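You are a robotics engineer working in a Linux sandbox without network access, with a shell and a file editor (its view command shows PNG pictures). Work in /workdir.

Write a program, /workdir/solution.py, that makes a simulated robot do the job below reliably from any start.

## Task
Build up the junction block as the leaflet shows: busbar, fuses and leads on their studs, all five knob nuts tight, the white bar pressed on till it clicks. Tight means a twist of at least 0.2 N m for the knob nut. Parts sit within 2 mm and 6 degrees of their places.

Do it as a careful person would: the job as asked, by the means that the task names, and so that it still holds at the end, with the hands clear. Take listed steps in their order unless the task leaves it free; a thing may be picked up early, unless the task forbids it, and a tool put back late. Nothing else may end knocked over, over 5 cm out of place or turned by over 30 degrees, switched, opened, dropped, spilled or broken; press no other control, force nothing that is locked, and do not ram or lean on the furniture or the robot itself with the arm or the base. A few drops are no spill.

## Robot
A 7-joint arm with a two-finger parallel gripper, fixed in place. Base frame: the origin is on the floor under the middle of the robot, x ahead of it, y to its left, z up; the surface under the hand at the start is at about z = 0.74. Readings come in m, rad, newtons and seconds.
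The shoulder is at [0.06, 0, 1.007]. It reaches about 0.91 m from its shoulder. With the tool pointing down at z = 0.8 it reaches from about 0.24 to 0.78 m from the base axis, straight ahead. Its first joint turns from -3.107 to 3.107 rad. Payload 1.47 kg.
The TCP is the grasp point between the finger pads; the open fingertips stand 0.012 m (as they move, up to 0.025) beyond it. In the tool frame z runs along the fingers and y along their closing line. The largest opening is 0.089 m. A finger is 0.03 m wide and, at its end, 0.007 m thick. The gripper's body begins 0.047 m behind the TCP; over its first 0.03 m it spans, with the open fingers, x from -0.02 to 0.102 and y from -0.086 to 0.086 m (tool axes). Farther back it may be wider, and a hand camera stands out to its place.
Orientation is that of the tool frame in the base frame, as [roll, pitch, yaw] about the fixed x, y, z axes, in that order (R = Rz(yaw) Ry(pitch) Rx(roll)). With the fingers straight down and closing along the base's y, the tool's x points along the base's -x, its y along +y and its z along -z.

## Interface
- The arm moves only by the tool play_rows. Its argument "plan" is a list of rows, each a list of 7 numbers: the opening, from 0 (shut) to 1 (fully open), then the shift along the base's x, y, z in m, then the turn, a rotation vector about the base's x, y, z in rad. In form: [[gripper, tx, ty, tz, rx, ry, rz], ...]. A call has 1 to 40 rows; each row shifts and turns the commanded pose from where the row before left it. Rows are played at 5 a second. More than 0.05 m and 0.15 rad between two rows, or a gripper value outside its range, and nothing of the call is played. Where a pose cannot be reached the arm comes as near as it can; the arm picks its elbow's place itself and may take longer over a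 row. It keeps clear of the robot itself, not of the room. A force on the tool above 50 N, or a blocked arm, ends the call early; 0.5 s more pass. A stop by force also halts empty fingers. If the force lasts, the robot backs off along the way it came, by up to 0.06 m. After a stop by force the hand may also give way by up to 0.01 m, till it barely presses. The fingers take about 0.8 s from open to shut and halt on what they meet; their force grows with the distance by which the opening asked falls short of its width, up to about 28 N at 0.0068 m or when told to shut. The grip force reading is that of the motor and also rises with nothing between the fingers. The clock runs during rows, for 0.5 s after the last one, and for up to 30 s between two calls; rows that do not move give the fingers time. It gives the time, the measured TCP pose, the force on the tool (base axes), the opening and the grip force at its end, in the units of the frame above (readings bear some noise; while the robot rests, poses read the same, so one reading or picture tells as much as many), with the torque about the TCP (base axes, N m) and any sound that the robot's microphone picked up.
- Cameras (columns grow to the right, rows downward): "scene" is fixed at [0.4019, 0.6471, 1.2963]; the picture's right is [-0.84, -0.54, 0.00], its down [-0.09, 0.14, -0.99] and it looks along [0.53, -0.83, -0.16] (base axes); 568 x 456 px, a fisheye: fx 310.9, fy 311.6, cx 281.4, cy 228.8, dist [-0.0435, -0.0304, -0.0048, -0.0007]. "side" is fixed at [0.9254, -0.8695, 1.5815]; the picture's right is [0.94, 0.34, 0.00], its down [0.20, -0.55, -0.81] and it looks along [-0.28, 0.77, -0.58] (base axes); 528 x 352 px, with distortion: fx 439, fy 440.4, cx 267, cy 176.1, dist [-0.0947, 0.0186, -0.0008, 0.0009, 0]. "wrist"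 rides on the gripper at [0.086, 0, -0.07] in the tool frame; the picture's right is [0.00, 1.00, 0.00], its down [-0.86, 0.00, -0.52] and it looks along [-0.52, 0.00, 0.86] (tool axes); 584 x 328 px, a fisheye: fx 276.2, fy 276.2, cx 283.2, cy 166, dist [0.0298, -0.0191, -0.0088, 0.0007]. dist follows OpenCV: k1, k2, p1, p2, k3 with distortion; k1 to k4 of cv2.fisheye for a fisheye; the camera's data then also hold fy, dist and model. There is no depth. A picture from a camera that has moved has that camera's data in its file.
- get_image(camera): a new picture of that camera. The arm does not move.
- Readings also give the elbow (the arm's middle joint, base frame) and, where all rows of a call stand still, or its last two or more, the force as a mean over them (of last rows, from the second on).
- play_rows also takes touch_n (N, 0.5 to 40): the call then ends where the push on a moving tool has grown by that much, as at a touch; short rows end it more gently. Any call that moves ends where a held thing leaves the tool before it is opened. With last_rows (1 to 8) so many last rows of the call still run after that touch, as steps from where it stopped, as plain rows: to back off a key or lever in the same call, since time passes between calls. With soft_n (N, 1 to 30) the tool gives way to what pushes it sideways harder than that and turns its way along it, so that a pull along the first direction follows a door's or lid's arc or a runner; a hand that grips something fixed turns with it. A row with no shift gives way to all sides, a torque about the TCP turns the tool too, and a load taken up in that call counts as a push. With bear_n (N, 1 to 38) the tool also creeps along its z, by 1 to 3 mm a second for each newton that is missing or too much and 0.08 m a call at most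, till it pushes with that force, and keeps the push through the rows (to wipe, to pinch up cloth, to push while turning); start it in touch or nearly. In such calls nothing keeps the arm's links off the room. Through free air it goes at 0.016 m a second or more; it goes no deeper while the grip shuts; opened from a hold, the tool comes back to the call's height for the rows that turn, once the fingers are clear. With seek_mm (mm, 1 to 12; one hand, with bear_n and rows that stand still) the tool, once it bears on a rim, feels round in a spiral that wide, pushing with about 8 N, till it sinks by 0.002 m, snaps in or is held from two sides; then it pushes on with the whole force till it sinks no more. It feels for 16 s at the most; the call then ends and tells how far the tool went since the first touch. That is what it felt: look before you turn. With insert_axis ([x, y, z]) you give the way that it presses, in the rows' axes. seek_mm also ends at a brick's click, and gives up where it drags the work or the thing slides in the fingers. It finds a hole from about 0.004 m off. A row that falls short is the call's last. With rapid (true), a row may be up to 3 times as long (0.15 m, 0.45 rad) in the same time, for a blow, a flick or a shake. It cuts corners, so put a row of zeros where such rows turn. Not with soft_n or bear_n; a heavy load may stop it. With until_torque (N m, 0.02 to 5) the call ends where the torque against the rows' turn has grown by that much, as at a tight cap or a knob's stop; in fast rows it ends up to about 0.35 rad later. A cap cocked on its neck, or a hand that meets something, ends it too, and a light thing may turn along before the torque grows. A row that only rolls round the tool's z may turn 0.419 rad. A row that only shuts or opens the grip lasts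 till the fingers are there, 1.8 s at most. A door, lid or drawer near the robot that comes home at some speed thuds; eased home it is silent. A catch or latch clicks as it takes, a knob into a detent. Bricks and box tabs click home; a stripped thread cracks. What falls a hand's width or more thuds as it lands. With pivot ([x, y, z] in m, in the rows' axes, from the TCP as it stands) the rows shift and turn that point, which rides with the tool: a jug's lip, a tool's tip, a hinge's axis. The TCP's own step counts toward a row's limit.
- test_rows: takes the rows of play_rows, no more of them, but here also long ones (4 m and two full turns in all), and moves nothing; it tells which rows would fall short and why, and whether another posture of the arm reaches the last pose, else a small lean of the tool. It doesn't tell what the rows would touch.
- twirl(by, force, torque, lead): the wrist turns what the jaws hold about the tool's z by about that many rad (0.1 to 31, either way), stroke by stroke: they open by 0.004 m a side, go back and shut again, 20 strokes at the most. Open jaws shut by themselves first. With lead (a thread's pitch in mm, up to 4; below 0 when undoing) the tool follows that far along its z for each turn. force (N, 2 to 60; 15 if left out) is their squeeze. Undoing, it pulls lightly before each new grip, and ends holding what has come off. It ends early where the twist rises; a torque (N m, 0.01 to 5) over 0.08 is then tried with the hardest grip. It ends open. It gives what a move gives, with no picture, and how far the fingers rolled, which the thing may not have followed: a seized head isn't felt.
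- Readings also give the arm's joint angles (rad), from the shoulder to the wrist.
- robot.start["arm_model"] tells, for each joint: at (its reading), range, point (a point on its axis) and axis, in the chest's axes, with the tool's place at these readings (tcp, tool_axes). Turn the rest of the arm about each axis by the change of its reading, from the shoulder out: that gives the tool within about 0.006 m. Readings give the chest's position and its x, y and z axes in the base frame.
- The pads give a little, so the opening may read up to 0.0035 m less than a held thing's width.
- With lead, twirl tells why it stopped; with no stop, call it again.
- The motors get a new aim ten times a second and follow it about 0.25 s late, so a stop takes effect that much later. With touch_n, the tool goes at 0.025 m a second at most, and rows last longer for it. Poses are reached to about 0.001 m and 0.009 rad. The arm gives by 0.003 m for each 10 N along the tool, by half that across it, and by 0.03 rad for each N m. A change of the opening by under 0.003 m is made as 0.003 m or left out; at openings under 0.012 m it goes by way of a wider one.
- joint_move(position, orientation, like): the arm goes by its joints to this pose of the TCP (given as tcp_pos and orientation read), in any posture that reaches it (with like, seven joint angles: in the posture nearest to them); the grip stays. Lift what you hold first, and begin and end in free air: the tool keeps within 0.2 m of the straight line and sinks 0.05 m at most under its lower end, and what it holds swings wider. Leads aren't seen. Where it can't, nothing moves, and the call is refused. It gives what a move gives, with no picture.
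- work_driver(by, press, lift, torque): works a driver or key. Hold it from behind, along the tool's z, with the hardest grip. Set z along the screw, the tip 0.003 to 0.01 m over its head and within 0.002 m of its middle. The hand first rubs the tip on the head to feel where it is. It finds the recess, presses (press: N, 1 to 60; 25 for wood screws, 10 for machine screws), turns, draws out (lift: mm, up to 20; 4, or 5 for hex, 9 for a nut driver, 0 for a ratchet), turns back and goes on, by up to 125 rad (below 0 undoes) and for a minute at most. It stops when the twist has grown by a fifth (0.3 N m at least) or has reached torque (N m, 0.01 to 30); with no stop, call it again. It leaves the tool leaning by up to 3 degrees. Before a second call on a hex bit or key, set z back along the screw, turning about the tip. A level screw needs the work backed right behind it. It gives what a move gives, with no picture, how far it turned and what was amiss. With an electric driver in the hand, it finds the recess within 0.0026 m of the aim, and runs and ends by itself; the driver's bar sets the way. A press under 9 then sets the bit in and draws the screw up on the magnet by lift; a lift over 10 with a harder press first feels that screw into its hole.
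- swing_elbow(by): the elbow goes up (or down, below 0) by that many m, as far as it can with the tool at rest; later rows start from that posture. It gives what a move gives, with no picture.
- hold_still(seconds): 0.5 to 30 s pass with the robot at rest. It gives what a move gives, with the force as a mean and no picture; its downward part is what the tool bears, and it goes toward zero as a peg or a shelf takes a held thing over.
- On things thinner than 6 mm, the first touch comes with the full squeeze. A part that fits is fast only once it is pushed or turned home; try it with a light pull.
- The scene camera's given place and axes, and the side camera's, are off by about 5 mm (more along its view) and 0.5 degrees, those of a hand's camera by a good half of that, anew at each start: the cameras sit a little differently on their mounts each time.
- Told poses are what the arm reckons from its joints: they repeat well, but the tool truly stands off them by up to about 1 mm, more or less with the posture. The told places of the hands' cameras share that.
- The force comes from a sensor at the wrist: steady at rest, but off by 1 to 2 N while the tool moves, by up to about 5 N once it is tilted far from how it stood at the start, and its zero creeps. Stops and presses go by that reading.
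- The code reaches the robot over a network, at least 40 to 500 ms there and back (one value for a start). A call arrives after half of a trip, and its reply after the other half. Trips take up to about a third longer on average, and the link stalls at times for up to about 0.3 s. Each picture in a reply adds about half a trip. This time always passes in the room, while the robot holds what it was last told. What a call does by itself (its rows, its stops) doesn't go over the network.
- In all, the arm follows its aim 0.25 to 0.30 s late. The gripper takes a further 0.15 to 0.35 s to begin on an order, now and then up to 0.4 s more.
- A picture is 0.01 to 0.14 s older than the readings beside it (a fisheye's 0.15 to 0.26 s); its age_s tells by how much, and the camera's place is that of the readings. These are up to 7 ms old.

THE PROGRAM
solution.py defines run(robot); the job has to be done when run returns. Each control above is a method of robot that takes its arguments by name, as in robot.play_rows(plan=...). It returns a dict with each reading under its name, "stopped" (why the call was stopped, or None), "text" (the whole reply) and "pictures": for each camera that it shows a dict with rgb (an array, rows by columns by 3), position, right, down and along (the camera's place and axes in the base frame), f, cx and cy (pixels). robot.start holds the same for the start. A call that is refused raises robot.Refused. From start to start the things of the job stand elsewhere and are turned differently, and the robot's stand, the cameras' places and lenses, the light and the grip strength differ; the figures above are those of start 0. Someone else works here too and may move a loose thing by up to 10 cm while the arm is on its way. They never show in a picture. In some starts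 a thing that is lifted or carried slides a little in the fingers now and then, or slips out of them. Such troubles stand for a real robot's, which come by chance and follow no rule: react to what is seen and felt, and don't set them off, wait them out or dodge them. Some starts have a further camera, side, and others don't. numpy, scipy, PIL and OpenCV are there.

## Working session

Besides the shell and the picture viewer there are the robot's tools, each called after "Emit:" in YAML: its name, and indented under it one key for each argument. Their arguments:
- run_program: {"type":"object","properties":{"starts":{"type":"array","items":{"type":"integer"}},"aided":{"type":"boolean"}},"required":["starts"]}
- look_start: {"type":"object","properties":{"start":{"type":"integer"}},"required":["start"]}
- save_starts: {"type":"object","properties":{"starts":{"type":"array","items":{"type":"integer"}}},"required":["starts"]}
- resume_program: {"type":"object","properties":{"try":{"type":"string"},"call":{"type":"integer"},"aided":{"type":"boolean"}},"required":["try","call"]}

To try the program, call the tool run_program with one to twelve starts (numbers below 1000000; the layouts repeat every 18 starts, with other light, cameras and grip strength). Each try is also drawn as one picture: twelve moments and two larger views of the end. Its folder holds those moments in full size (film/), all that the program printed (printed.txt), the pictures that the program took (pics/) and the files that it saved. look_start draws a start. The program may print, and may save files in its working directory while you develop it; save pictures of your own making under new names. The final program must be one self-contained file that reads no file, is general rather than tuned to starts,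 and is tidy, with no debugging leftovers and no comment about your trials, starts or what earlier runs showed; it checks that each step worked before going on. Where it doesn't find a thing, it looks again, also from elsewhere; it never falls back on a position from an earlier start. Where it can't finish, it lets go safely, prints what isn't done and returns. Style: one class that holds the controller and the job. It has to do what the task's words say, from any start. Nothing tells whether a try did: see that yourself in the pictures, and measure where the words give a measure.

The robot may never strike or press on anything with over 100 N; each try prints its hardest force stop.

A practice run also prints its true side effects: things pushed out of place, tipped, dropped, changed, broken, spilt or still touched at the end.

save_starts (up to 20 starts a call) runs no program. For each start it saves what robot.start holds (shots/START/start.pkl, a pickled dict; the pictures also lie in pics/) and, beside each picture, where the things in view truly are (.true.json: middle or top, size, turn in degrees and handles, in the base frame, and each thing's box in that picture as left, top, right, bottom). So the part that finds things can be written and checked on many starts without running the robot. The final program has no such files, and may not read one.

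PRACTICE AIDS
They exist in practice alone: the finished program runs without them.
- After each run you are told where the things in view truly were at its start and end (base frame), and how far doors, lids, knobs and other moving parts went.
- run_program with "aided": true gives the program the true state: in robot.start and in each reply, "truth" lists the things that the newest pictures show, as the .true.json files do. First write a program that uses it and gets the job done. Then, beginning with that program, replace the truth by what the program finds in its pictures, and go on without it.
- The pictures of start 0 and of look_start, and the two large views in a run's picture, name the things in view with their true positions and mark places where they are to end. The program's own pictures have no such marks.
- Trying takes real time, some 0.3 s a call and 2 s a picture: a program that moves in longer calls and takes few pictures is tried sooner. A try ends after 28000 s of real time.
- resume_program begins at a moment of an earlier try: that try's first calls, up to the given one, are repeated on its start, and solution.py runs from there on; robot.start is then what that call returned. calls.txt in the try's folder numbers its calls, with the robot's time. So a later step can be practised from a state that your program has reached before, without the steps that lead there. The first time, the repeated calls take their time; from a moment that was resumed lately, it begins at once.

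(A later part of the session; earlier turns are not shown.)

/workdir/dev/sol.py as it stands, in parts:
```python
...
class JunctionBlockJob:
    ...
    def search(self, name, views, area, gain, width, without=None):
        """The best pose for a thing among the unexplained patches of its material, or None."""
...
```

Emit:
run_program:
  starts: [188,189,190,191,192,193,194,195,196,197,198,199]

```text
start 188: the program ran to its end; ended at 1566 s after 683 calls; force stops 0; side effects: none; picture: runs/063_start188/film.png
truly, at the start (base frame, m): copper busbar middle [0.405, -0.444, 0.759], turned -141.0 degrees; yellow strip fuse middle [0.261, -0.586, 0.747], turned -35.0 degrees; blue strip fuse middle [0.497, -0.522, 0.747], turned 146.0 degrees; red battery lead middle [0.78, 0.139, 0.746], turned 74.0 degrees; yellow battery lead middle [0.616, 0.027, 0.746], turned -174.0 degrees; blue battery lead middle [0.727, -0.083, 0.746], turned 65.0 degrees; knob nut middle [0.682, -0.185, 0.762], turned -106.0 degrees; knob nut middle [0.229, -0.422, 0.754], turned 165.0 degrees; knob nut middle [0.506, -0.09, 0.754], turned 93.0 degrees; knob nut middle [0.473, -0.346, 0.757], turned 12.0 degrees; knob nut middle [0.695, -0.343, 0.754], turned -119.0 degrees; white clamp bar middle [0.785, -0.219, 0.747], turned -117.0 degrees; green strip fuse middle [0.297, -0.339, 0.747], turned -135.0 degrees; nut board middle [0.388, -0.423, 0.749], turned -141.0 degrees
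truly, at the end (base frame, m): copper busbar middle [0.633, -0.28, 0.781], turned -135.0 degrees; yellow strip fuse middle [0.655, -0.223, 0.787], turned -135.0 degrees; blue strip fuse middle [0.577, -0.301, 0.787], turned -135.0 degrees; red battery lead middle [0.571, -0.217, 0.789], turned -135.0 degrees; yellow battery lead middle [0.591, -0.16, 0.791], turned -135.0 degrees; blue battery lead middle [0.514, -0.238, 0.791], turned -135.0 degrees; knob nut middle [0.672, -0.241, 0.798], turned 18.0 degrees; knob nut middle [0.636, -0.205, 0.801], turned -80.0 degrees; knob nut middle [0.633, -0.279, 0.8], turned -112.0 degrees; knob nut middle [0.558, -0.282, 0.801], turned -81.0 degrees; knob nut middle [0.594, -0.318, 0.798], turned 49.0 degrees; white clamp bar middle [0.537, -0.184, 0.806], turned 45.0 degrees; nut board middle [0.388, -0.423, 0.749], turned -141.0 degrees; green strip fuse middle [0.297, -0.339, 0.747], turned -135.0 degrees; leaflet middle [0.77, -0.464, 0.873], turned -138.0 degrees
nut: the jaws did not close on it
The junction block is built up.

start 189: the program ran to its end; ended at 1375 s after 552 calls; force stops 0; side effects: none; picture: runs/063_start189/film.png
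truly, at the start (base frame, m): copper busbar middle [0.359, -0.475, 0.759], turned -125.0 degrees; yellow strip fuse middle [0.42, -0.126, 0.747], turned -32.0 degrees; blue strip fuse middle [0.451, -0.532, 0.747], turned 92.0 degrees; red battery lead middle [0.675, -0.059, 0.746], turned -166.0 degrees; yellow battery lead middle [0.485, -0.139, 0.746], turned -53.0 degrees; blue battery lead middle [0.771, 0.076, 0.746], turned 14.0 degrees; knob nut middle [0.23, -0.416, 0.754], turned 98.0 degrees; knob nut middle [0.511, -0.442, 0.754], turned 136.0 degrees; knob nut middle [0.149, -0.376, 0.754], turned -86.0 degrees; knob nut middle [0.386, -0.27, 0.754], turned 94.0 degrees; knob nut middle [0.562, -0.422, 0.754], turned 150.0 degrees; white clamp bar middle [0.754, -0.154, 0.747], turned -140.0 degrees; green strip fuse middle [0.262, -0.375, 0.747], turned -135.0 degrees; nut board middle [0.338, -0.46, 0.749], turned -125.0 degrees
truly, at the end (base frame, m): copper busbar middle [0.598, -0.315, 0.781], turned -135.0 degrees; yellow strip fuse middle [0.619, -0.258, 0.787], turned 45.0 degrees; blue strip fuse middle [0.541, -0.336, 0.787], turned -135.0 degrees; red battery lead middle [0.535, -0.252, 0.789], turned -135.0 degrees; yellow battery lead middle [0.556, -0.196, 0.791], turned -135.0 degrees; blue battery lead middle [0.479, -0.273, 0.791], turned -135.0 degrees; knob nut middle [0.601, -0.24, 0.801], turned -159.0 degrees; knob nut middle [0.598, -0.315, 0.8], turned -26.0 degrees; knob nut middle [0.523, -0.318, 0.801], turned 35.0 degrees; knob nut middle [0.559, -0.354, 0.798], turned 131.0 degrees; knob nut middle [0.637, -0.276, 0.798], turned 168.0 degrees; white clamp bar middle [0.502, -0.219, 0.806], turned 45.0 degrees; green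 strip fuse middle [0.262, -0.375, 0.747], turned -135.0 degrees; nut board middle [0.338, -0.46, 0.749], turned -125.0 degrees; leaflet middle [0.745, -0.476, 0.873], turned -128.0 degrees
The junction block is built up.

start 190: the program ran to its end; ended at 1164 s after 571 calls; force stops 0; side effects: none; picture: runs/063_start190/film.png
truly, at the start (base frame, m): copper busbar middle [0.423, -0.516, 0.759], turned -130.0 degrees; yellow strip fuse middle [0.152, -0.486, 0.747], turned 129.0 degrees; blue strip fuse middle [0.353, -0.232, 0.747], turned 48.0 degrees; red battery lead middle [0.537, -0.046, 0.746], turned -24.0 degrees; yellow battery lead middle [0.841, 0.058, 0.746], turned 44.0 degrees; blue battery lead middle [0.756, -0.052, 0.746], turned 48.0 degrees; knob nut middle [0.401, -0.347, 0.754], turned -157.0 degrees; knob nut middle [0.213, -0.411, 0.754], turned 58.0 degrees; knob nut middle [0.171, -0.553, 0.754], turned 43.0 degrees; knob nut middle [0.405, -0.473, 0.762], turned 154.0 degrees; knob nut middle [0.338, -0.361, 0.754], turned -107.0 degrees; white clamp bar middle [0.885, -0.158, 0.747], turned -106.0 degrees; green strip fuse middle [0.262, -0.375, 0.747], turned -135.0 degrees
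truly, at the end (base frame, m): copper busbar middle [0.597, -0.315, 0.781], turned 45.0 degrees; yellow strip fuse middle [0.619, -0.258, 0.787], turned -135.0 degrees; blue strip fuse middle [0.541, -0.336, 0.787], turned 45.0 degrees; red battery lead middle [0.536, -0.252, 0.789], turned -135.0 degrees; yellow battery lead middle [0.556, -0.196, 0.791], turned -135.0 degrees; blue battery lead middle [0.478, -0.273, 0.791], turned -135.0 degrees; knob nut middle [0.637, -0.276, 0.798], turned -60.0 degrees; knob nut middle [0.601, -0.24, 0.801], turned 167.0 degrees; knob nut middle [0.523, -0.318, 0.801], turned 172.0 degrees; knob nut middle [0.598, -0.315, 0.8], turned -106.0 degrees; knob nut middle [0.559, -0.354, 0.798], turned -23.0 degrees; white clamp bar middle [0.502, -0.219, 0.806], turned 45.0 degrees; green strip fuse middle [0.262, -0.375, 0.747], turned -135.0 degrees; nut board middle [0.402, -0.499, 0.749], turned -130.0 degrees; leaflet middle [0.79, -0.492, 0.873], turned -134.0 degrees
The junction block is built up.

start 191: the program ran to its end; ended at 1191 s after 570 calls; force stops 0; side effects: none; picture: runs/063_start191/film.png
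truly, at the start (base frame, m): copper busbar middle [0.384, -0.44, 0.759], turned -133.0 degrees; yellow strip fuse middle [0.208, -0.398, 0.747], turned 26.0 degrees; blue strip fuse middle [0.364, -0.189, 0.747], turned -16.0 degrees; red battery lead middle [0.608, -0.013, 0.746], turned -135.0 degrees; yellow battery lead middle [0.739, 0.022, 0.746], turned 46.0 degrees; blue battery lead middle [0.903, -0.113, 0.746], turned -87.0 degrees; knob nut middle [0.64, -0.373, 0.754], turned 160.0 degrees; knob nut middle [0.501, -0.411, 0.754], turned -108.0 degrees; knob nut middle [0.395, -0.521, 0.754], turned -84.0 degrees; knob nut middle [0.217, -0.527, 0.754], turned -6.0 degrees; knob nut middle [0.444, -0.136, 0.754], turned -57.0 degrees; white clamp bar middle [0.91, 0.083, 0.747], turned 126.0 degrees
truly, at the end (base frame, m): copper busbar middle [0.633, -0.28, 0.781], turned 45.0 degrees; yellow strip fuse middle [0.655, -0.223, 0.787], turned 45.0 degrees; blue strip fuse middle [0.576, -0.3, 0.787], turned 45.0 degrees; red battery lead middle [0.571, -0.217, 0.789], turned -134.0 degrees; yellow battery lead middle [0.592, -0.16, 0.791], turned -135.0 degrees; blue battery lead middle [0.514, -0.237, 0.791], turned -135.0 degrees; knob nut middle [0.672, -0.241, 0.798], turned -153.0 degrees; knob nut middle [0.633, -0.279, 0.8], turned -24.0 degrees; knob nut middle [0.636, -0.205, 0.801], turned 26.0 degrees; knob nut middle [0.558, -0.282, 0.801], turned 109.0 degrees; knob nut middle [0.594, -0.318, 0.798], turned 21.0 degrees; white clamp bar middle [0.537, -0.184, 0.806], turned 45.0 degrees; green strip fuse middle [0.297, -0.339, 0.747], turned -135.0 degrees; nut board middle [0.365, -0.422, 0.749], turned -133.0 degrees; leaflet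 middle [0.72, -0.501, 0.873], turned -133.0 degrees
The junction block is built up.

start 192: the program ran to its end; ended at 1286 s after 664 calls; force stops 0; side effects: none; picture: runs/063_start192/film.png
truly, at the start (base frame, m): copper busbar middle [0.294, -0.52, 0.759], turned -134.0 degrees; yellow strip fuse middle [0.08, -0.636, 0.747], turned -96.0 degrees; blue strip fuse middle [0.265, -0.262, 0.747], turned -149.0 degrees; red battery lead middle [0.718, -0.102, 0.746], turned -103.0 degrees; yellow battery lead middle [0.402, -0.185, 0.746], turned -91.0 degrees; blue battery lead middle [0.632, -0.368, 0.746], turned -22.0 degrees; knob nut middle [0.262, -0.363, 0.754], turned -163.0 degrees; knob nut middle [0.471, -0.538, 0.754], turned -144.0 degrees; knob nut middle [0.325, -0.618, 0.754], turned -48.0 degrees; knob nut middle [0.429, -0.508, 0.754], turned 97.0 degrees; knob nut middle [0.211, -0.674, 0.754], turned -14.0 degrees; white clamp bar middle [0.698, -0.227, 0.747], turned -38.0 degrees; nut board middle [0.275, -0.502, 0.749], turned -134.0 degrees; green strip fuse middle [0.191, -0.445, 0.747], turned -135.0 degrees; leaflet middle [0.737, -0.521, 0.873], turned -143.0 degrees
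truly, at the end (base frame, m): copper busbar middle [0.527, -0.386, 0.781], turned -135.0 degrees; yellow strip fuse middle [0.549, -0.329, 0.787], turned 45.0 degrees; blue strip fuse middle [0.471, -0.407, 0.787], turned -134.0 degrees; red battery lead middle [0.465, -0.323, 0.789], turned -135.0 degrees; yellow battery lead middle [0.485, -0.266, 0.791], turned -135.0 degrees; blue battery lead middle [0.408, -0.343, 0.791], turned -135.0 degrees; knob nut middle [0.488, -0.424, 0.798], turned -62.0 degrees; knob nut middle [0.527, -0.386, 0.8], turned -147.0 degrees; knob nut middle [0.53, -0.311, 0.801], turned 37.0 degrees; knob nut middle [0.566, -0.347, 0.798], turned -55.0 degrees; knob nut middle [0.452, -0.389, 0.801], turned -155.0 degrees; white clamp bar middle [0.431, -0.29, 0.806], turned 45.0 degrees; nut board middle [0.275, -0.502, 0.749], turned -134.0 degrees; green strip fuse middle [0.191, -0.445, 0.747], turned -135.0 degrees; leaflet middle [0.737, -0.521, 0.873], turned -143.0 degrees
yellow lead: a move ended early (stopped in row 5: the held thing left the tool; the commanded pose is now the measured one)
nut: a move ended early (stopped in row 6: the held thing left the tool; the commanded pose is now the measured one)
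The junction block is built up.

start 193: the program ran to its end; ended at 1347 s after 704 calls; force stops 0; side effects: none; picture: runs/063_start193/film.png
truly, at the start (base frame, m): copper busbar middle [0.438, -0.409, 0.759], turned -135.0 degrees; yellow strip fuse middle [0.561, -0.329, 0.747], turned 48.0 degrees; blue strip fuse middle [0.374, -0.26, 0.747], turned -69.0 degrees; red battery lead middle [0.888, -0.032, 0.746], turned -117.0 degrees; yellow battery lead middle [0.721, -0.044, 0.746], turned 153.0 degrees; blue battery lead middle [0.692, 0.106, 0.746], turned 68.0 degrees; knob nut middle [0.645, -0.373, 0.754], turned 53.0 degrees; knob nut middle [0.336, -0.543, 0.754], turned 125.0 degrees; knob nut middle [0.498, -0.469, 0.754], turned 104.0 degrees; knob nut middle [0.364, -0.313, 0.756], turned -83.0 degrees; knob nut middle [0.423, -0.17, 0.754], turned 70.0 degrees; white clamp bar middle [0.56, -0.001, 0.747], turned 86.0 degrees; green strip fuse middle [0.332, -0.304, 0.747], turned -136.0 degrees; nut board middle [0.419, -0.391, 0.749], turned -135.0 degrees
truly, at the end (base frame, m): copper busbar middle [0.668, -0.244, 0.781], turned 45.0 degrees; yellow strip fuse middle [0.69, -0.188, 0.787], turned 45.0 degrees; blue strip fuse middle [0.612, -0.265, 0.787], turned 45.0 degrees; red battery lead middle [0.605, -0.182, 0.789], turned -135.0 degrees; yellow battery lead middle [0.627, -0.124, 0.791], turned -135.0 degrees; blue battery lead middle [0.549, -0.203, 0.791], turned -135.0 degrees; knob nut middle [0.707, -0.205, 0.798], turned -94.0 degrees; knob nut middle [0.672, -0.169, 0.801], turned 98.0 degrees; knob nut middle [0.63, -0.283, 0.798], turned -157.0 degrees; knob nut middle [0.594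, -0.247, 0.801], turned -118.0 degrees; knob nut middle [0.669, -0.244, 0.8], turned 151.0 degrees; white clamp bar middle [0.573, -0.148, 0.806], turned 45.0 degrees; green strip fuse middle [0.332, -0.305, 0.747], turned -137.0 degrees; nut board middle [0.419, -0.391, 0.749], turned -135.0 degrees; leaflet middle [0.846, -0.365, 0.873], turned -135.0 degrees
The junction block is built up.

start 194: the program ran to its end; ended at 1212 s after 582 calls; force stops 0; side effects: none; picture: runs/063_start194/film.png
truly, at the start (base frame, m): copper busbar middle [0.511, -0.028, 0.759], turned -95.0 degrees; yellow strip fuse middle [0.601, 0.08, 0.747], turned -151.0 degrees; blue strip fuse middle [0.411, -0.201, 0.747], turned -149.0 degrees; red battery lead middle [0.456, 0.48, 0.746], turned -89.0 degrees; yellow battery lead middle [0.393, 0.391, 0.746], turned -93.0 degrees; blue battery lead middle [0.601, 0.546, 0.746], turned -73.0 degrees; knob nut middle [0.703, 0.006, 0.754], turned 44.0 degrees; knob nut middle [0.643, 0.312, 0.754], turned 70.0 degrees; knob nut middle [0.626, 0.188, 0.754], turned 62.0 degrees; knob nut middle [0.361, -0.116, 0.754], turned -154.0 degrees; knob nut middle [0.497, 0.072, 0.762], turned 151.0 degrees; white clamp bar middle [0.369, 0.653, 0.747], turned 10.0 degrees; green strip fuse middle [0.35, -0.03, 0.747], turned -90.0 degrees; nut board middle [0.485, -0.025, 0.749], turned -95.0 degrees
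truly, at the end (base frame, m): copper busbar middle [0.546, 0.25, 0.781], turned 90.0 degrees; yellow strip fuse middle [0.52, 0.305, 0.787], turned 90.0 degrees; blue strip fuse middle [0.521, 0.195, 0.787], turned -90.0 degrees; red battery lead middle [0.458, 0.25, 0.789], turned -90.0 degrees; yellow battery lead middle [0.431, 0.305, 0.791], turned -90.0 degrees; blue battery lead middle [0.432, 0.195, 0.791], turned -90.0 degrees; knob nut middle [0.495, 0.305, 0.801], turned -62.0 degrees; knob nut middle [0.545, 0.25, 0.8], turned -49.0 degrees; knob nut middle [0.545, 0.305, 0.798], turned 148.0 degrees; knob nut middle [0.495, 0.195, 0.801], turned -38.0 degrees; knob nut middle [0.545, 0.195, 0.798], turned -113.0 degrees; white clamp bar middle [0.41, 0.25, 0.806], turned 90.0 degrees; green strip fuse middle [0.35, -0.03, 0.747], turned -90.0 degrees; nut board middle [0.485, -0.025, 0.749], turned -95.0 degrees; leaflet middle [0.802, 0.263, 0.873], turned -90.0 degrees
The junction block is built up.

start 195: the program ran to its end; ended at 1402 s after 616 calls; force stops 0; side effects: none; picture: runs/063_start195/film.png
truly, at the start (base frame, m): copper busbar middle [0.385, -0.523, 0.759], turned -137.0 degrees; yellow strip fuse middle [0.188, -0.543, 0.747], turned -93.0 degrees; blue strip fuse middle [0.325, -0.385, 0.747], turned 75.0 degrees; red battery lead middle [0.441, -0.158, 0.746], turned -57.0 degrees; yellow battery lead middle [0.693, -0.21, 0.746], turned 152.0 degrees; blue battery lead middle [0.719, 0.037, 0.746], turned -74.0 degrees; knob nut middle [0.623, -0.506, 0.754], turned 24.0 degrees; knob nut middle [0.298, -0.514, 0.762], turned 22.0 degrees; knob nut middle [0.505, -0.54, 0.754], turned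 -93.0 degrees; knob nut middle [0.53, -0.463, 0.762], turned 116.0 degrees; knob nut middle [0.385, -0.333, 0.754], turned -92.0 degrees; white clamp bar middle [0.806, -0.274, 0.747], turned -9.0 degrees; green strip fuse middle [0.262, -0.445, 0.747], turned -135.0 degrees
truly, at the end (base frame, m): copper busbar middle [0.597, -0.386, 0.781], turned -135.0 degrees; yellow strip fuse middle [0.619, -0.329, 0.787], turned -135.0 degrees; blue strip fuse middle [0.541, -0.406, 0.787], turned -135.0 degrees; red battery lead middle [0.535, -0.322, 0.789], turned -135.0 degrees; yellow battery lead middle [0.556, -0.266, 0.791], turned -135.0 degrees; blue battery lead middle [0.479, -0.343, 0.791], turned -135.0 degrees; knob nut middle [0.559, -0.424, 0.798], turned 97.0 degrees; knob nut middle [0.601, -0.311, 0.801], turned 179.0 degrees; knob nut middle [0.637, -0.347, 0.798], turned 92.0 degrees; knob nut middle [0.523, -0.389, 0.801], turned -131.0 degrees; knob nut middle [0.598, -0.386, 0.8], turned -62.0 degrees; white clamp bar middle [0.502, -0.29, 0.806], turned -135.0 degrees; nut board middle [0.367, -0.504, 0.749], turned -137.0 degrees; green strip fuse middle [0.262, -0.445, 0.747], turned -135.0 degrees; leaflet middle [0.71, -0.619, 0.873], turned -133.0 degrees
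nut: a move ended early (stopped in row 11: the held thing left the tool; the commanded pose is now the measured one)
The junction block is built up.

start 196: the program ran to its end; ended at 1431 s after 592 calls; force stops 0; side effects: none; picture: runs/063_start196/film.png
truly, at the start (base frame, m): copper busbar middle [0.655, 0.175, 0.759], turned -52.0 degrees; yellow strip fuse middle [0.393, 0.177, 0.747], turned 128.0 degrees; blue strip fuse middle [0.333, 0.261, 0.747], turned -179.0 degrees; red battery lead middle [0.19, 0.509, 0.746], turned 141.0 degrees; yellow battery lead middle [0.309, 0.662, 0.746], turned 5.0 degrees; blue battery lead middle [0.152, 0.68, 0.746], turned 150.0 degrees; knob nut middle [0.685, 0.261, 0.754], turned 91.0 degrees; knob nut middle [0.574, 0.027, 0.754], turned 155.0 degrees; knob nut middle [0.578, 0.361, 0.762], turned 121.0 degrees; knob nut middle [0.554, 0.475, 0.754], turned 163.0 degrees; knob nut middle [0.633, 0.404, 0.754], turned 129.0 degrees; white clamp bar middle [0.229, 0.406, 0.747], turned -105.0 degrees
truly, at the end (base frame, m): copper busbar middle [0.492, 0.421, 0.781], turned -45.0 degrees; yellow strip fuse middle [0.435, 0.443, 0.787], turned 135.0 degrees; blue strip fuse middle [0.513, 0.364, 0.787], turned 135.0 degrees; red battery lead middle [0.429, 0.358, 0.789], turned -45.0 degrees; yellow battery lead middle [0.372, 0.38, 0.791], turned -45.0 degrees; blue battery lead middle [0.45, 0.302, 0.791], turned -46.0 degrees; knob nut middle [0.417, 0.424, 0.801], turned -179.0 degrees; knob nut middle [0.495, 0.346, 0.801], turned -91.0 degrees; knob nut middle [0.492, 0.421, 0.8], turned 152.0 degrees; knob nut middle [0.453, 0.46, 0.798], turned 25.0 degrees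; knob nut middle [0.53, 0.382, 0.798], turned 174.0 degrees; white clamp bar middle [0.396, 0.325, 0.806], turned 135.0 degrees; green strip fuse middle [0.552, 0.085, 0.747], turned -45.0 degrees; nut board middle [0.634, 0.159, 0.749], turned -52.0 degrees; leaflet middle [0.673, 0.58, 0.873], turned -51.0 degrees
The junction block is built up.

start 197: the program ran to its end; ended at 1290 s after 586 calls; force stops 0; side effects: none; picture: runs/063_start197/film.png
truly, at the start (base frame, m): copper busbar middle [0.394, -0.402, 0.759], turned -136.0 degrees; yellow strip fuse middle [0.381, -0.087, 0.747], turned -32.0 degrees; blue strip fuse middle [0.294, -0.248, 0.747], turned -164.0 degrees; red battery lead middle [0.846, 0.165, 0.746], turned 40.0 degrees; yellow battery lead middle [0.657, -0.02, 0.746], turned 160.0 degrees; blue battery lead middle [0.473, -0.029, 0.746], turned -102.0 degrees; knob nut middle [0.272, -0.484, 0.754], turned -170.0 degrees; knob nut middle [0.213, -0.436, 0.754], turned -21.0 degrees; knob nut middle [0.371, -0.267, 0.754], turned 33.0 degrees; knob nut middle [0.608, -0.338, 0.754], turned 77.0 degrees; knob nut middle [0.532, -0.37, 0.754], turned -12.0 degrees; white clamp bar middle [0.827, -0.077, 0.747], turned 5.0 degrees; green strip fuse middle [0.262, -0.304, 0.747], turned -135.0 degrees; nut board middle [0.376, -0.383, 0.749], turned -136.0 degrees
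truly, at the end (base frame, m): copper busbar middle [0.598, -0.245, 0.781], turned 45.0 degrees; yellow strip fuse middle [0.619, -0.187, 0.787], turned -135.0 degrees; blue strip fuse middle [0.541, -0.265, 0.787], turned -135.0 degrees; red battery lead middle [0.536, -0.182, 0.789], turned -135.0 degrees; yellow battery lead middle [0.555, -0.125, 0.791], turned -135.0 degrees; blue battery lead middle [0.479, -0.202, 0.791], turned -135.0 degrees; knob nut middle [0.601, -0.169, 0.801], turned 94.0 degrees; knob nut middle [0.523, -0.247, 0.801], turned 36.0 degrees; knob nut middle [0.559, -0.283, 0.798], turned 65.0 degrees; knob nut middle [0.637, -0.205, 0.798], turned 136.0 degrees; knob nut middle [0.598, -0.244, 0.8], turned -123.0 degrees; white clamp bar middle [0.502, -0.148, 0.806], turned 45.0 degrees; nut board middle [0.376, -0.383, 0.749], turned -136.0 degrees; green strip fuse middle [0.262, -0.304, 0.747], turned -135.0 degrees; leaflet middle [0.808, -0.39, 0.873], turned -131.0 degrees
blue lead: a move ended early (stopped in row 5: the held thing left the tool; the commanded pose is now the measured one)
The junction block is built up.

start 198: the program ran to its end; ended at 1576 s after 818 calls; force stops 0; side effects: none; picture: runs/063_start198/film.png
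truly, at the start (base frame, m): copper busbar middle [0.788, 0.08, 0.759], turned -38.0 degrees; yellow strip fuse middle [0.711, -0.123, 0.747], turned -3.0 degrees; blue strip fuse middle [0.608, -0.059, 0.747], turned -90.0 degrees; red battery lead middle [0.604, 0.411, 0.746], turned -133.0 degrees; yellow battery lead middle [0.508, 0.087, 0.746], turned 47.0 degrees; blue battery lead middle [0.371, 0.291, 0.746], turned 33.0 degrees; knob nut middle [0.539, 0.136, 0.754], turned 129.0 degrees; knob nut middle [0.808, -0.169, 0.754], turned 135.0 degrees; knob nut middle [0.802, 0.203, 0.754], turned 24.0 degrees; knob nut middle [0.643, 0.011, 0.754], turned -21.0 degrees; knob nut middle [0.669, 0.129, 0.754], turned 2.0 degrees; white clamp bar middle [0.464, 0.458, 0.747], turned -61.0 degrees
truly, at the end (base frame, m): copper busbar middle [0.633, 0.28, 0.781], turned -45.0 degrees; yellow strip fuse middle [0.576, 0.301, 0.787], turned -45.0 degrees; blue strip fuse middle [0.654, 0.223, 0.787], turned -45.0 degrees; red battery lead middle [0.571, 0.217, 0.789], turned -45.0 degrees; yellow battery lead middle [0.514, 0.239, 0.791], turned -45.0 degrees; blue battery lead middle [0.591, 0.16, 0.791], turned -45.0 degrees; knob nut middle [0.633, 0.28, 0.8], turned 153.0 degrees; knob nut middle [0.558, 0.283, 0.801], turned -50.0 degrees; knob nut middle [0.594, 0.319, 0.798], turned -69.0 degrees; knob nut middle [0.672, 0.241, 0.798], turned 29.0 degrees; knob nut middle [0.636, 0.205, 0.801], turned 94.0 degrees; white clamp bar middle [0.537, 0.184, 0.806], turned 135.0 degrees; nut board middle [0.771, 0.059, 0.749], turned -38.0 degrees; green strip fuse middle [0.693, -0.056, 0.747], turned -45.0 degrees; leaflet middle [0.796, 0.451, 0.873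], turned -50.0 degrees
nut: it is no longer where it was
nut: a move ended early (stopped in row 8: the held thing left the tool; the commanded pose is now the measured one)
nut: a move ended early (stopped in row 12: the held thing left the tool; the commanded pose is now the measured one)
nut: the jaws did not close on it
nut: the jaws did not close on it
nut: the jaws did not close on it
The junction block is built up.

start 199: the program ran to its end; ended at 1123 s after 595 calls; force stops 0; side effects: none; picture: runs/063_start199/film.png
truly, at the start (base frame, m): copper busbar middle [0.345, -0.449, 0.759], turned -133.0 degrees; yellow strip fuse middle [0.378, -0.115, 0.747], turned 156.0 degrees; blue strip fuse middle [0.144, -0.429, 0.747], turned -85.0 degrees; red battery lead middle [0.839, -0.022, 0.746], turned -102.0 degrees; yellow battery lead middle [0.579, -0.04, 0.746], turned -152.0 degrees; blue battery lead middle [0.65, 0.091, 0.746], turned 69.0 degrees; knob nut middle [0.468, -0.445, 0.754], turned -177.0 degrees; knob nut middle [0.349, -0.268, 0.754], turned -134.0 degrees; knob nut middle [0.195, -0.27, 0.754], turned 169.0 degrees; knob nut middle [0.615, -0.331, 0.754], turned 172.0 degrees; knob nut middle [0.301, -0.19, 0.754], turned -67.0 degrees; white clamp bar middle [0.717, -0.195, 0.747], turned 71.0 degrees; green strip fuse middle [0.226, -0.339, 0.747], turned -135.0 degrees; nut board middle [0.326, -0.431, 0.749], turned -133.0 degrees
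truly, at the end (base frame, m): copper busbar middle [0.562, -0.28, 0.781], turned 45.0 degrees; yellow strip fuse middle [0.583, -0.222, 0.787], turned -135.0 degrees; blue strip fuse middle [0.505, -0.3, 0.787], turned 45.0 degrees; red battery lead middle [0.5, -0.217, 0.789], turned -135.0 degrees; yellow battery lead middle [0.52, -0.16, 0.791], turned -135.0 degrees; blue battery lead middle [0.443, -0.238, 0.791], turned -135.0 degrees; knob nut middle [0.562, -0.279, 0.8], turned -106.0 degrees; knob nut middle [0.524, -0.318, 0.798], turned -89.0 degrees; knob nut middle [0.488, -0.282, 0.801], turned -52.0 degrees; knob nut middle [0.601, -0.241, 0.798], turned -107.0 degrees; knob nut middle [0.565, -0.205, 0.801], turned 31.0 degrees; white clamp bar middle [0.467, -0.184, 0.806], turned 45.0 degrees; green strip fuse middle [0.226, -0.339, 0.747], turned -135.0 degrees; nut board middle [0.326, -0.431, 0.749], turned -133.0 degrees; leaflet middle [0.752, -0.438, 0.873], turned -143.0 degrees
The junction block is built up.
```

```bash
cd /workdir; cp solution.py old/final_ok_063.py; ls runs/063_start198 runs/063_start198/film; ls runs/063_start198/pics | head -5; ls runs/063_start198/pics | wc -l; cat runs/063_start198/printed.txt | head; grep -n "twirl\|left the tool" runs/063_start198/calls.txt | cut -c1-200; head -3 runs/063_start198/calls.txt | cut -c1-300; cat dev/f.sh
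```

```text
runs/063_start198:
calls.txt
film
film.png
pics
printed.txt
solution.py

runs/063_start198/film:
00_0s.png
01_40s.png
02_112s.png
03_163s.png
04_240s.png
05_369s.png
06_513s.png
07_707s.png
08_1003s.png
09_1176s.png
10_1374s.png
11_1576s.png
000_scene.json
000_scene.png
000_side.json
000_side.png
000_wrist.json
338
nut: it is no longer where it was
nut: a move ended early (stopped in row 8: the held thing left the tool; the commanded pose is now the measured one)
nut: a move ended early (stopped in row 12: the held thing left the tool; the commanded pose is now the measured one)
nut: the jaws did not close on it
nut: the jaws did not close on it
nut: the jaws did not close on it
The junction block is built up.
345:345 690.3 s twirl
409:409 812.4 s twirl
469:469 950.3 s twirl
571:571 1154.8 s twirl
783:783 1524.4 s twirl
1 0.2 s test_rows
2 5.5 s play_rows
3 5.6 s get_image
#!/bin/bash
awk -v a=$2 -v b=$3 '{n=substr($1,2)+0} n>=a && n<=b' /workdir/runs/$1/trace.txt | grep -v test_rows | cut -c1-${4:-220}
```

View /workdir/runs/063_start198/film.png

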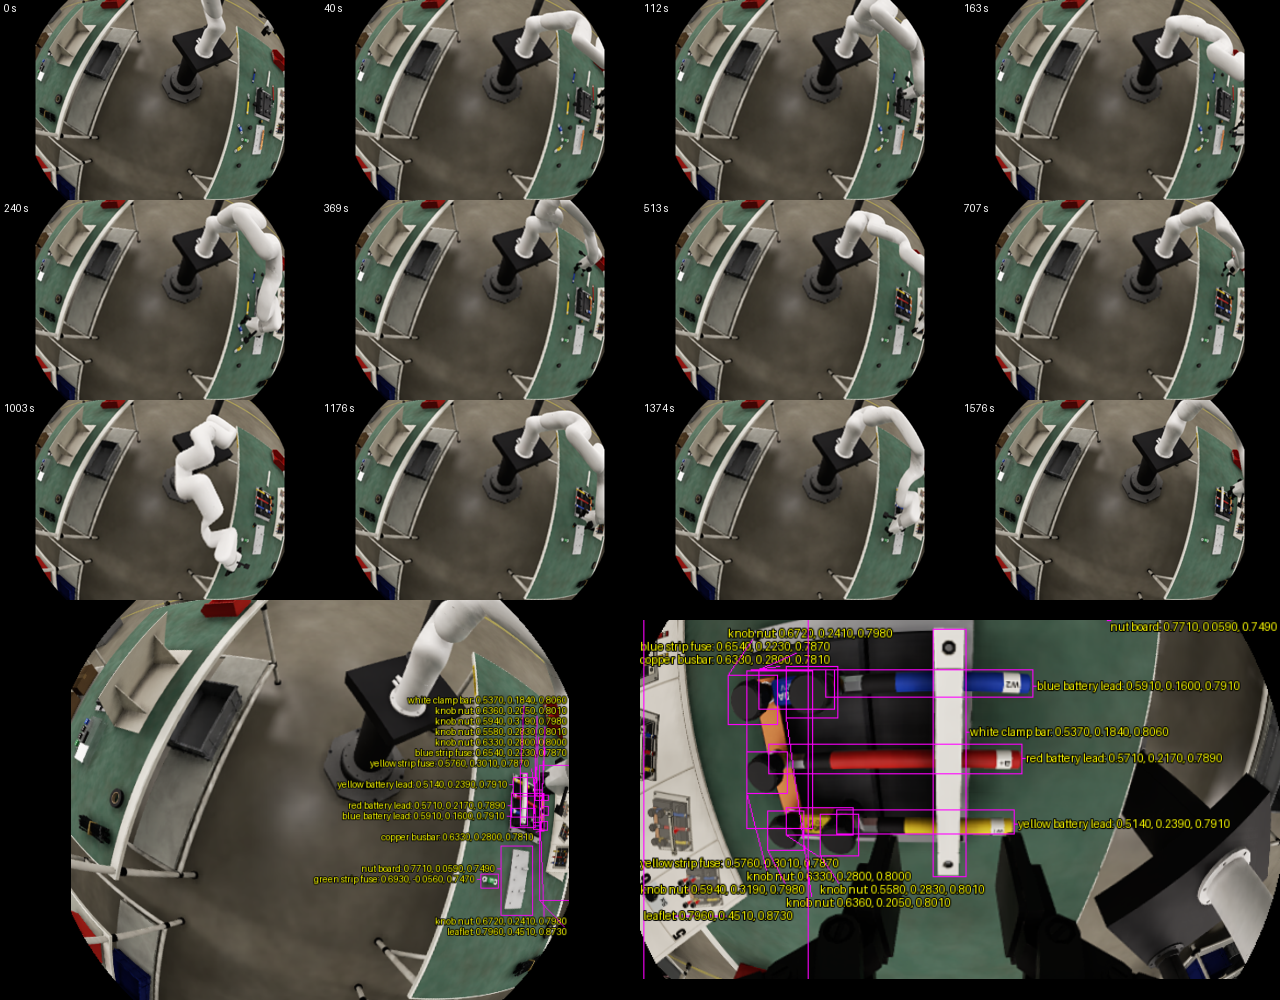

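```bash
cd /workdir; ls runs/063_start198/pics/*wrist.png | sed 's/.*\///' | tr '\n' ' ' | cut -c1-2500; echo; sed -n 571,790p runs/063_start198/calls.txt | grep -c get_image; cat runs/063_start198/pics/$(ls runs/063_start198/pics | grep wrist.json | tail -1) | head -c 700
```

```text
000_wrist.png 004_wrist.png 007_wrist.png 011_wrist.png 014_wrist.png 018_wrist.png 021_wrist.png 025_wrist.png 030_wrist.png 033_wrist.png 037_wrist.png 040_wrist.png 052_wrist.png 056_wrist.png 060_wrist.png 064_wrist.png 068_wrist.png 080_wrist.png 084_wrist.png 088_wrist.png 092_wrist.png 096_wrist.png 107_wrist.png 110_wrist.png 113_wrist.png 117_wrist.png 121_wrist.png 126_wrist.png 131_wrist.png 135_wrist.png 138_wrist.png 141_wrist.png 145_wrist.png 149_wrist.png 153_wrist.png 161_wrist.png 164_wrist.png 168_wrist.png 171_wrist.png 174_wrist.png 178_wrist.png 183_wrist.png 191_wrist.png 194_wrist.png 197_wrist.png 201_wrist.png 204_wrist.png 208_wrist.png 212_wrist.png 218_wrist.png 221_wrist.png 224_wrist.png 228_wrist.png 231_wrist.png 235_wrist.png 240_wrist.png 246_wrist.png 249_wrist.png 252_wrist.png 256_wrist.png 259_wrist.png 263_wrist.png 268_wrist.png 273_wrist.png 276_wrist.png 279_wrist.png 282_wrist.png 286_wrist.png 291_wrist.png 294_wrist.png 297_wrist.png 300_wrist.png 303_wrist.png 307_wrist.png 310_wrist.png 314_wrist.png 324_wrist.png 327_wrist.png 330_wrist.png 333_wrist.png 337_wrist.png 341_wrist.png 388_wrist.png 391_wrist.png 394_wrist.png 397_wrist.png 401_wrist.png 405_wrist.png 409_wrist.png 455_wrist.png 458_wrist.png 461_wrist.png 464_wrist.png 468_wrist.png 472_wrist.png 476_wrist.png 518_wrist.png 521_wrist.png 524_wrist.png 527_wrist.png 530_wrist.png 534_wrist.png 542_wrist.png 545_wrist.png 549_wrist.png 552_wrist.png 556_wrist.png 565_wrist.png 568_wrist.png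 571_wrist.png 574_wrist.png 578_wrist.png 583_wrist.png 623_wrist.png 626_wrist.png 629_wrist.png 632_wrist.png 636_wrist.png 639_wrist.png 642_wrist.png 645_wrist.png 648_wrist.png 651_wrist.png 654_wrist.png 657_wrist.png 660_wrist.png 663_wrist.png 667_wrist.png 677_wrist.png 680_wrist.png 683_wrist.png 686_wrist.png 690_wrist.png 698_wrist.png 701_wrist.png 704_wrist.png 707_wrist.png 710_wrist.png 713_wrist.png 716_wrist.png 725_wrist.png 728_wrist.png 731_wrist.png 734_wrist.png 742_wrist.png 745_wrist.png 748_wrist.png 751_wrist.png 759_wrist.png 762_wrist.png 765_wrist.png 768_wrist.png 773_wrist.png 783_wrist.png 786_wrist.png 789_wrist.png 792_wrist.png 796_wrist.png 800_wrist.png 841_wrist.png 844_wrist.png 847_wrist.png 850_wrist.png 853_wrist.png 857_wrist.png 861_wrist.png 873_wrist.png 

48
{"position": [0.5989, 0.1222, 0.9271], "right": [-0.7091, -0.7051, -0.0015], "down": [-0.6029, 0.6051, 0.5201], "along": [-0.3658, 0.3696, -0.8542], "f": 276.2, "cx": 283.2, "cy": 166.0, "fy": 276.2, "dist": [0.0298, -0.0191, -0.0088, 0.0007], "model": "fisheye", "age_s": 0.198}
```

```bash
cd /workdir; python3 - <<'EOF'
import cv2,numpy as np
ns=[654,657,660,663,667,677,680,683,686,690,698,701,704,707,710,713,716,725,728,731,734,742,745,748,751,759,762,765,768,773]
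ims=[]
for n in ns:
    im=cv2.imread(f'runs/063_start198/pics/{n:03d}_wrist.png')[40:300,130:440]
    ims.append(cv2.putText(im.copy(),str(n),(5,20),0,0.7,(0,255,255),2))
cv2.imwrite('v/a.png',np.vstack([np.hstack(ims[i:i+6]) for i in range(0,30,6)]))
EOF
```

```text
(no output)
```

View /workdir/v/a.png

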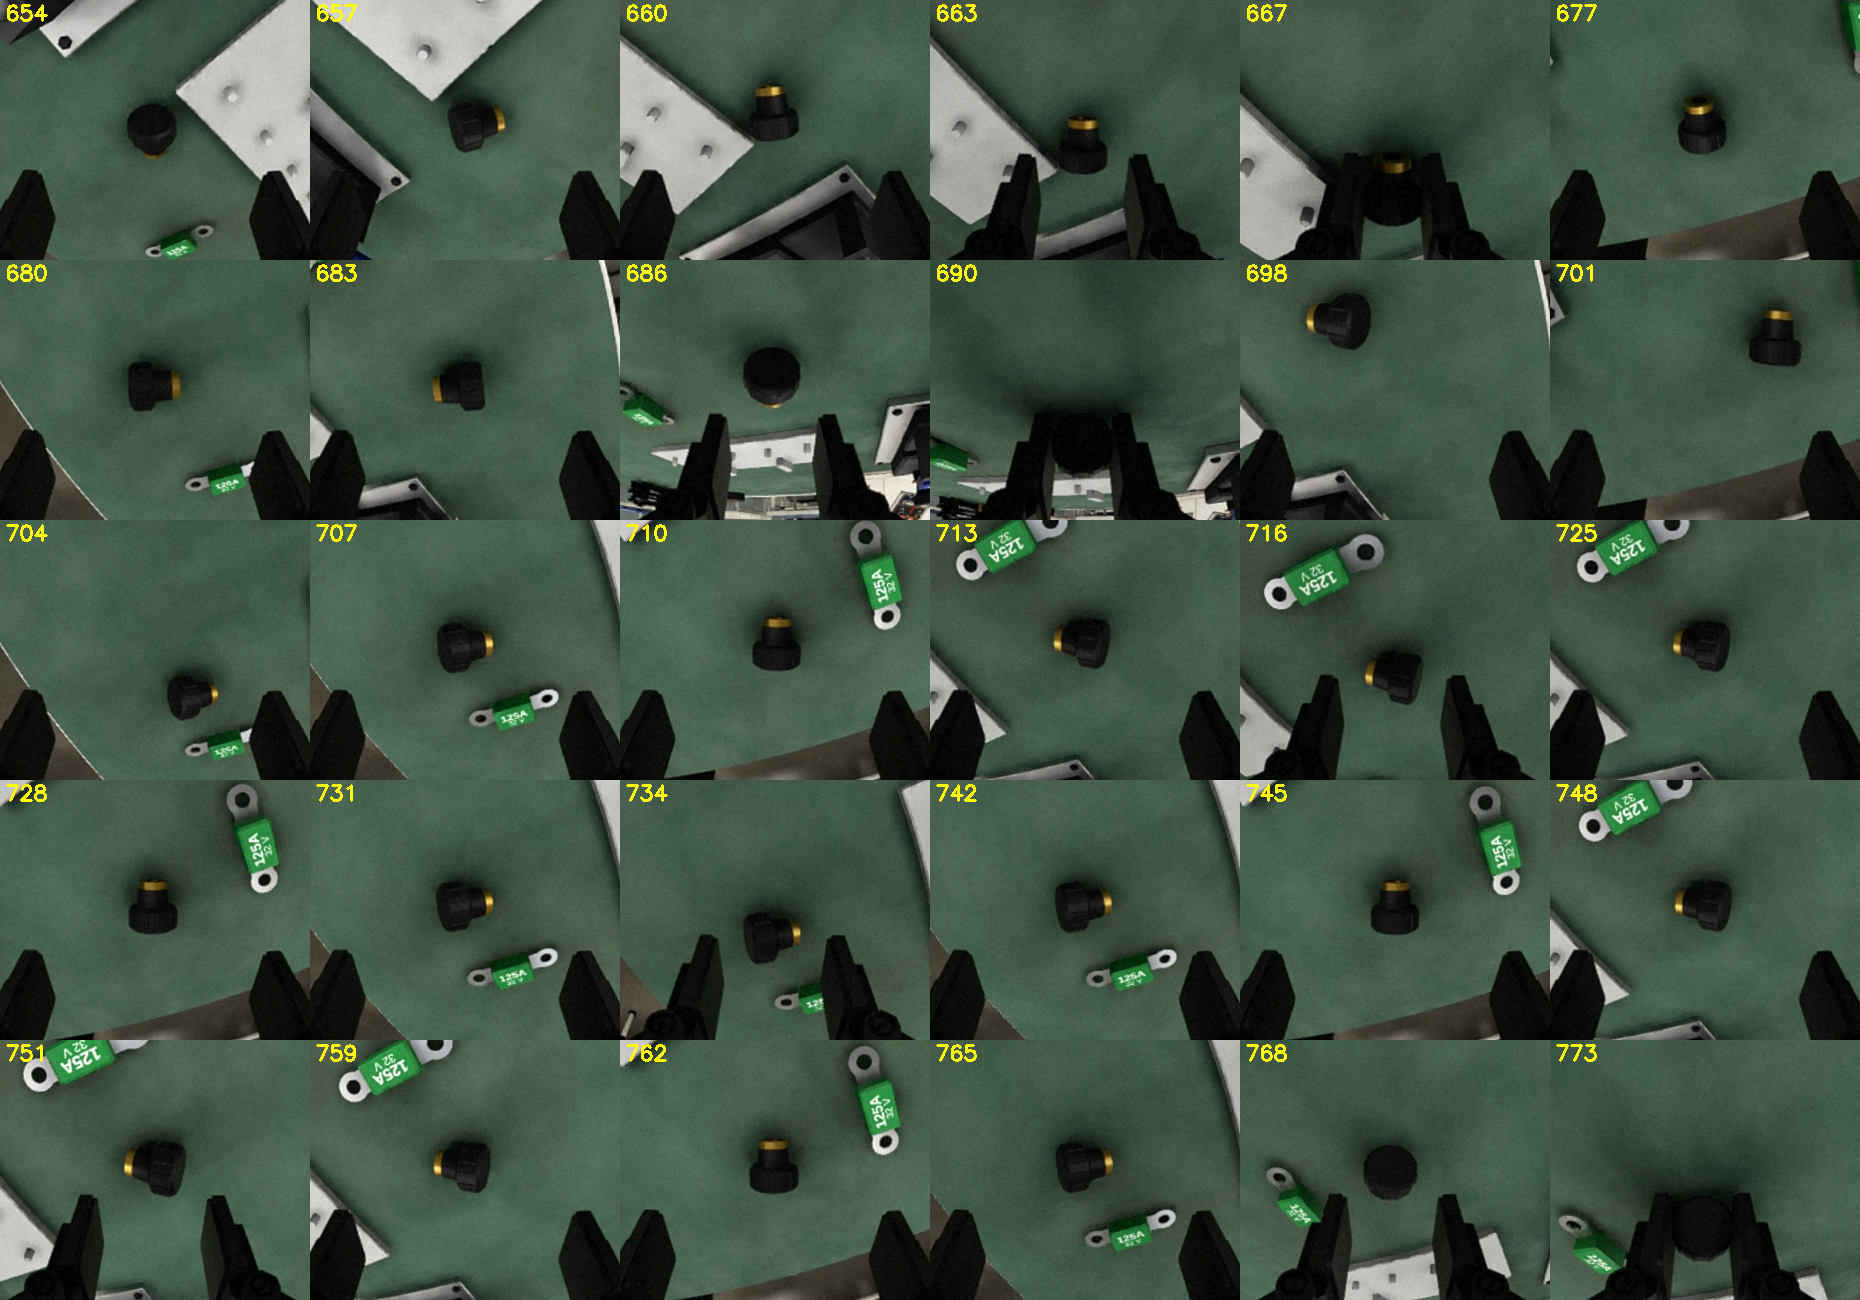

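```bash
cd /workdir; python3 - <<'EOF'
import glob,re
for run,want in (('063_start198',(716,734,751)),):
    calls=[l.split() for l in open(f'runs/{run}/calls.txt')]
    gi=[int(c[0]) for c in calls if c[-1]=='get_image']
    pics=sorted(int(re.search(r'(\d+)_wrist',p).group(1)) for p in glob.glob(f'runs/{run}/pics/*_wrist.png'))[1:]
    print(len(gi),len(pics))
    for w in want:
        c=gi[pics.index(w)]; print(w,[' '.join(x) for x in calls[c-1:c+7]])
EOF
cat > solution.py <<'EOF'
def run(robot):
    print({k: v for k, v in robot.start.items() if k in ('grip_width', 'grasp_force', 'tcp_pos', 'orientation')})
    import cv2
    cv2.imwrite('held.png', robot.get_image(camera='wrist')['pictures']['wrist']['rgb'][:, :, ::-1])
EOF
```

```text
166 166
716 ['664 1300.7 s get_image', '665 1301.7 s play_rows', '666 1304.2 s play_rows', '667 1305.8 s play_rows', '668 1307.3 s play_rows', '669 1309.6 s play_rows', '670 1310.1 s test_rows', '671 1311.9 s play_rows']
734 ['681 1322.8 s get_image', '682 1323.7 s play_rows', '683 1326.3 s play_rows', '684 1327.8 s play_rows', '685 1329.1 s play_rows', '686 1331.1 s play_rows', '687 1331.7 s test_rows', '688 1333.5 s play_rows']
751 ['698 1343.8 s get_image', '699 1344.8 s play_rows', '700 1347.2 s play_rows', '701 1348.9 s play_rows', '702 1350.4 s play_rows', '703 1352.7 s play_rows', '704 1353.3 s test_rows', '705 1355.2 s play_rows']
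```

Emit:
resume_program:
  try: "063_start198"
  call: 667

```text
start 198: the program ran to its end; ended at 1306 s after 1 calls; force stops 0; side effects: jb nut5 is still touched; picture: runs/064_start198/film.png
truly, at the start (base frame, m): copper busbar middle [0.788, 0.08, 0.759], turned -38.0 degrees; yellow strip fuse middle [0.711, -0.123, 0.747], turned -3.0 degrees; blue strip fuse middle [0.608, -0.059, 0.747], turned -90.0 degrees; red battery lead middle [0.604, 0.411, 0.746], turned -133.0 degrees; yellow battery lead middle [0.508, 0.087, 0.746], turned 47.0 degrees; blue battery lead middle [0.371, 0.291, 0.746], turned 33.0 degrees; knob nut middle [0.539, 0.136, 0.754], turned 129.0 degrees; knob nut middle [0.808, -0.169, 0.754], turned 135.0 degrees; knob nut middle [0.802, 0.203, 0.754], turned 24.0 degrees; knob nut middle [0.643, 0.011, 0.754], turned -21.0 degrees; knob nut middle [0.669, 0.129, 0.754], turned 2.0 degrees; white clamp bar middle [0.464, 0.458, 0.747], turned -61.0 degrees
truly, at the end (base frame, m): copper busbar middle [0.633, 0.28, 0.781], turned -45.0 degrees; yellow strip fuse middle [0.576, 0.301, 0.787], turned -45.0 degrees; blue strip fuse middle [0.654, 0.223, 0.787], turned -45.0 degrees; red battery lead middle [0.571, 0.217, 0.789], turned -45.0 degrees; yellow battery lead middle [0.514, 0.239, 0.791], turned -45.0 degrees; blue battery lead middle [0.591, 0.16, 0.791], turned -45.0 degrees; knob nut middle [0.633, 0.28, 0.8], turned 153.0 degrees; knob nut middle [0.558, 0.283, 0.801], turned -50.0 degrees; knob nut middle [0.594, 0.319, 0.798], turned -69.0 degrees; knob nut middle [0.672, 0.241, 0.798], turned 29.0 degrees; knob nut middle [0.638, -0.017, 0.752], turned -19.0 degrees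; white clamp bar middle [0.464, 0.458, 0.747], turned -61.0 degrees; green strip fuse middle [0.693, -0.056, 0.747], turned -45.0 degrees; nut board middle [0.771, 0.059, 0.749], turned -38.0 degrees
{'tcp_pos': [0.6416, -0.0262, 0.7721], 'orientation': [3.138, 0.002, -1.199], 'grip_width': 0.0308, 'grasp_force': 28.0}
```

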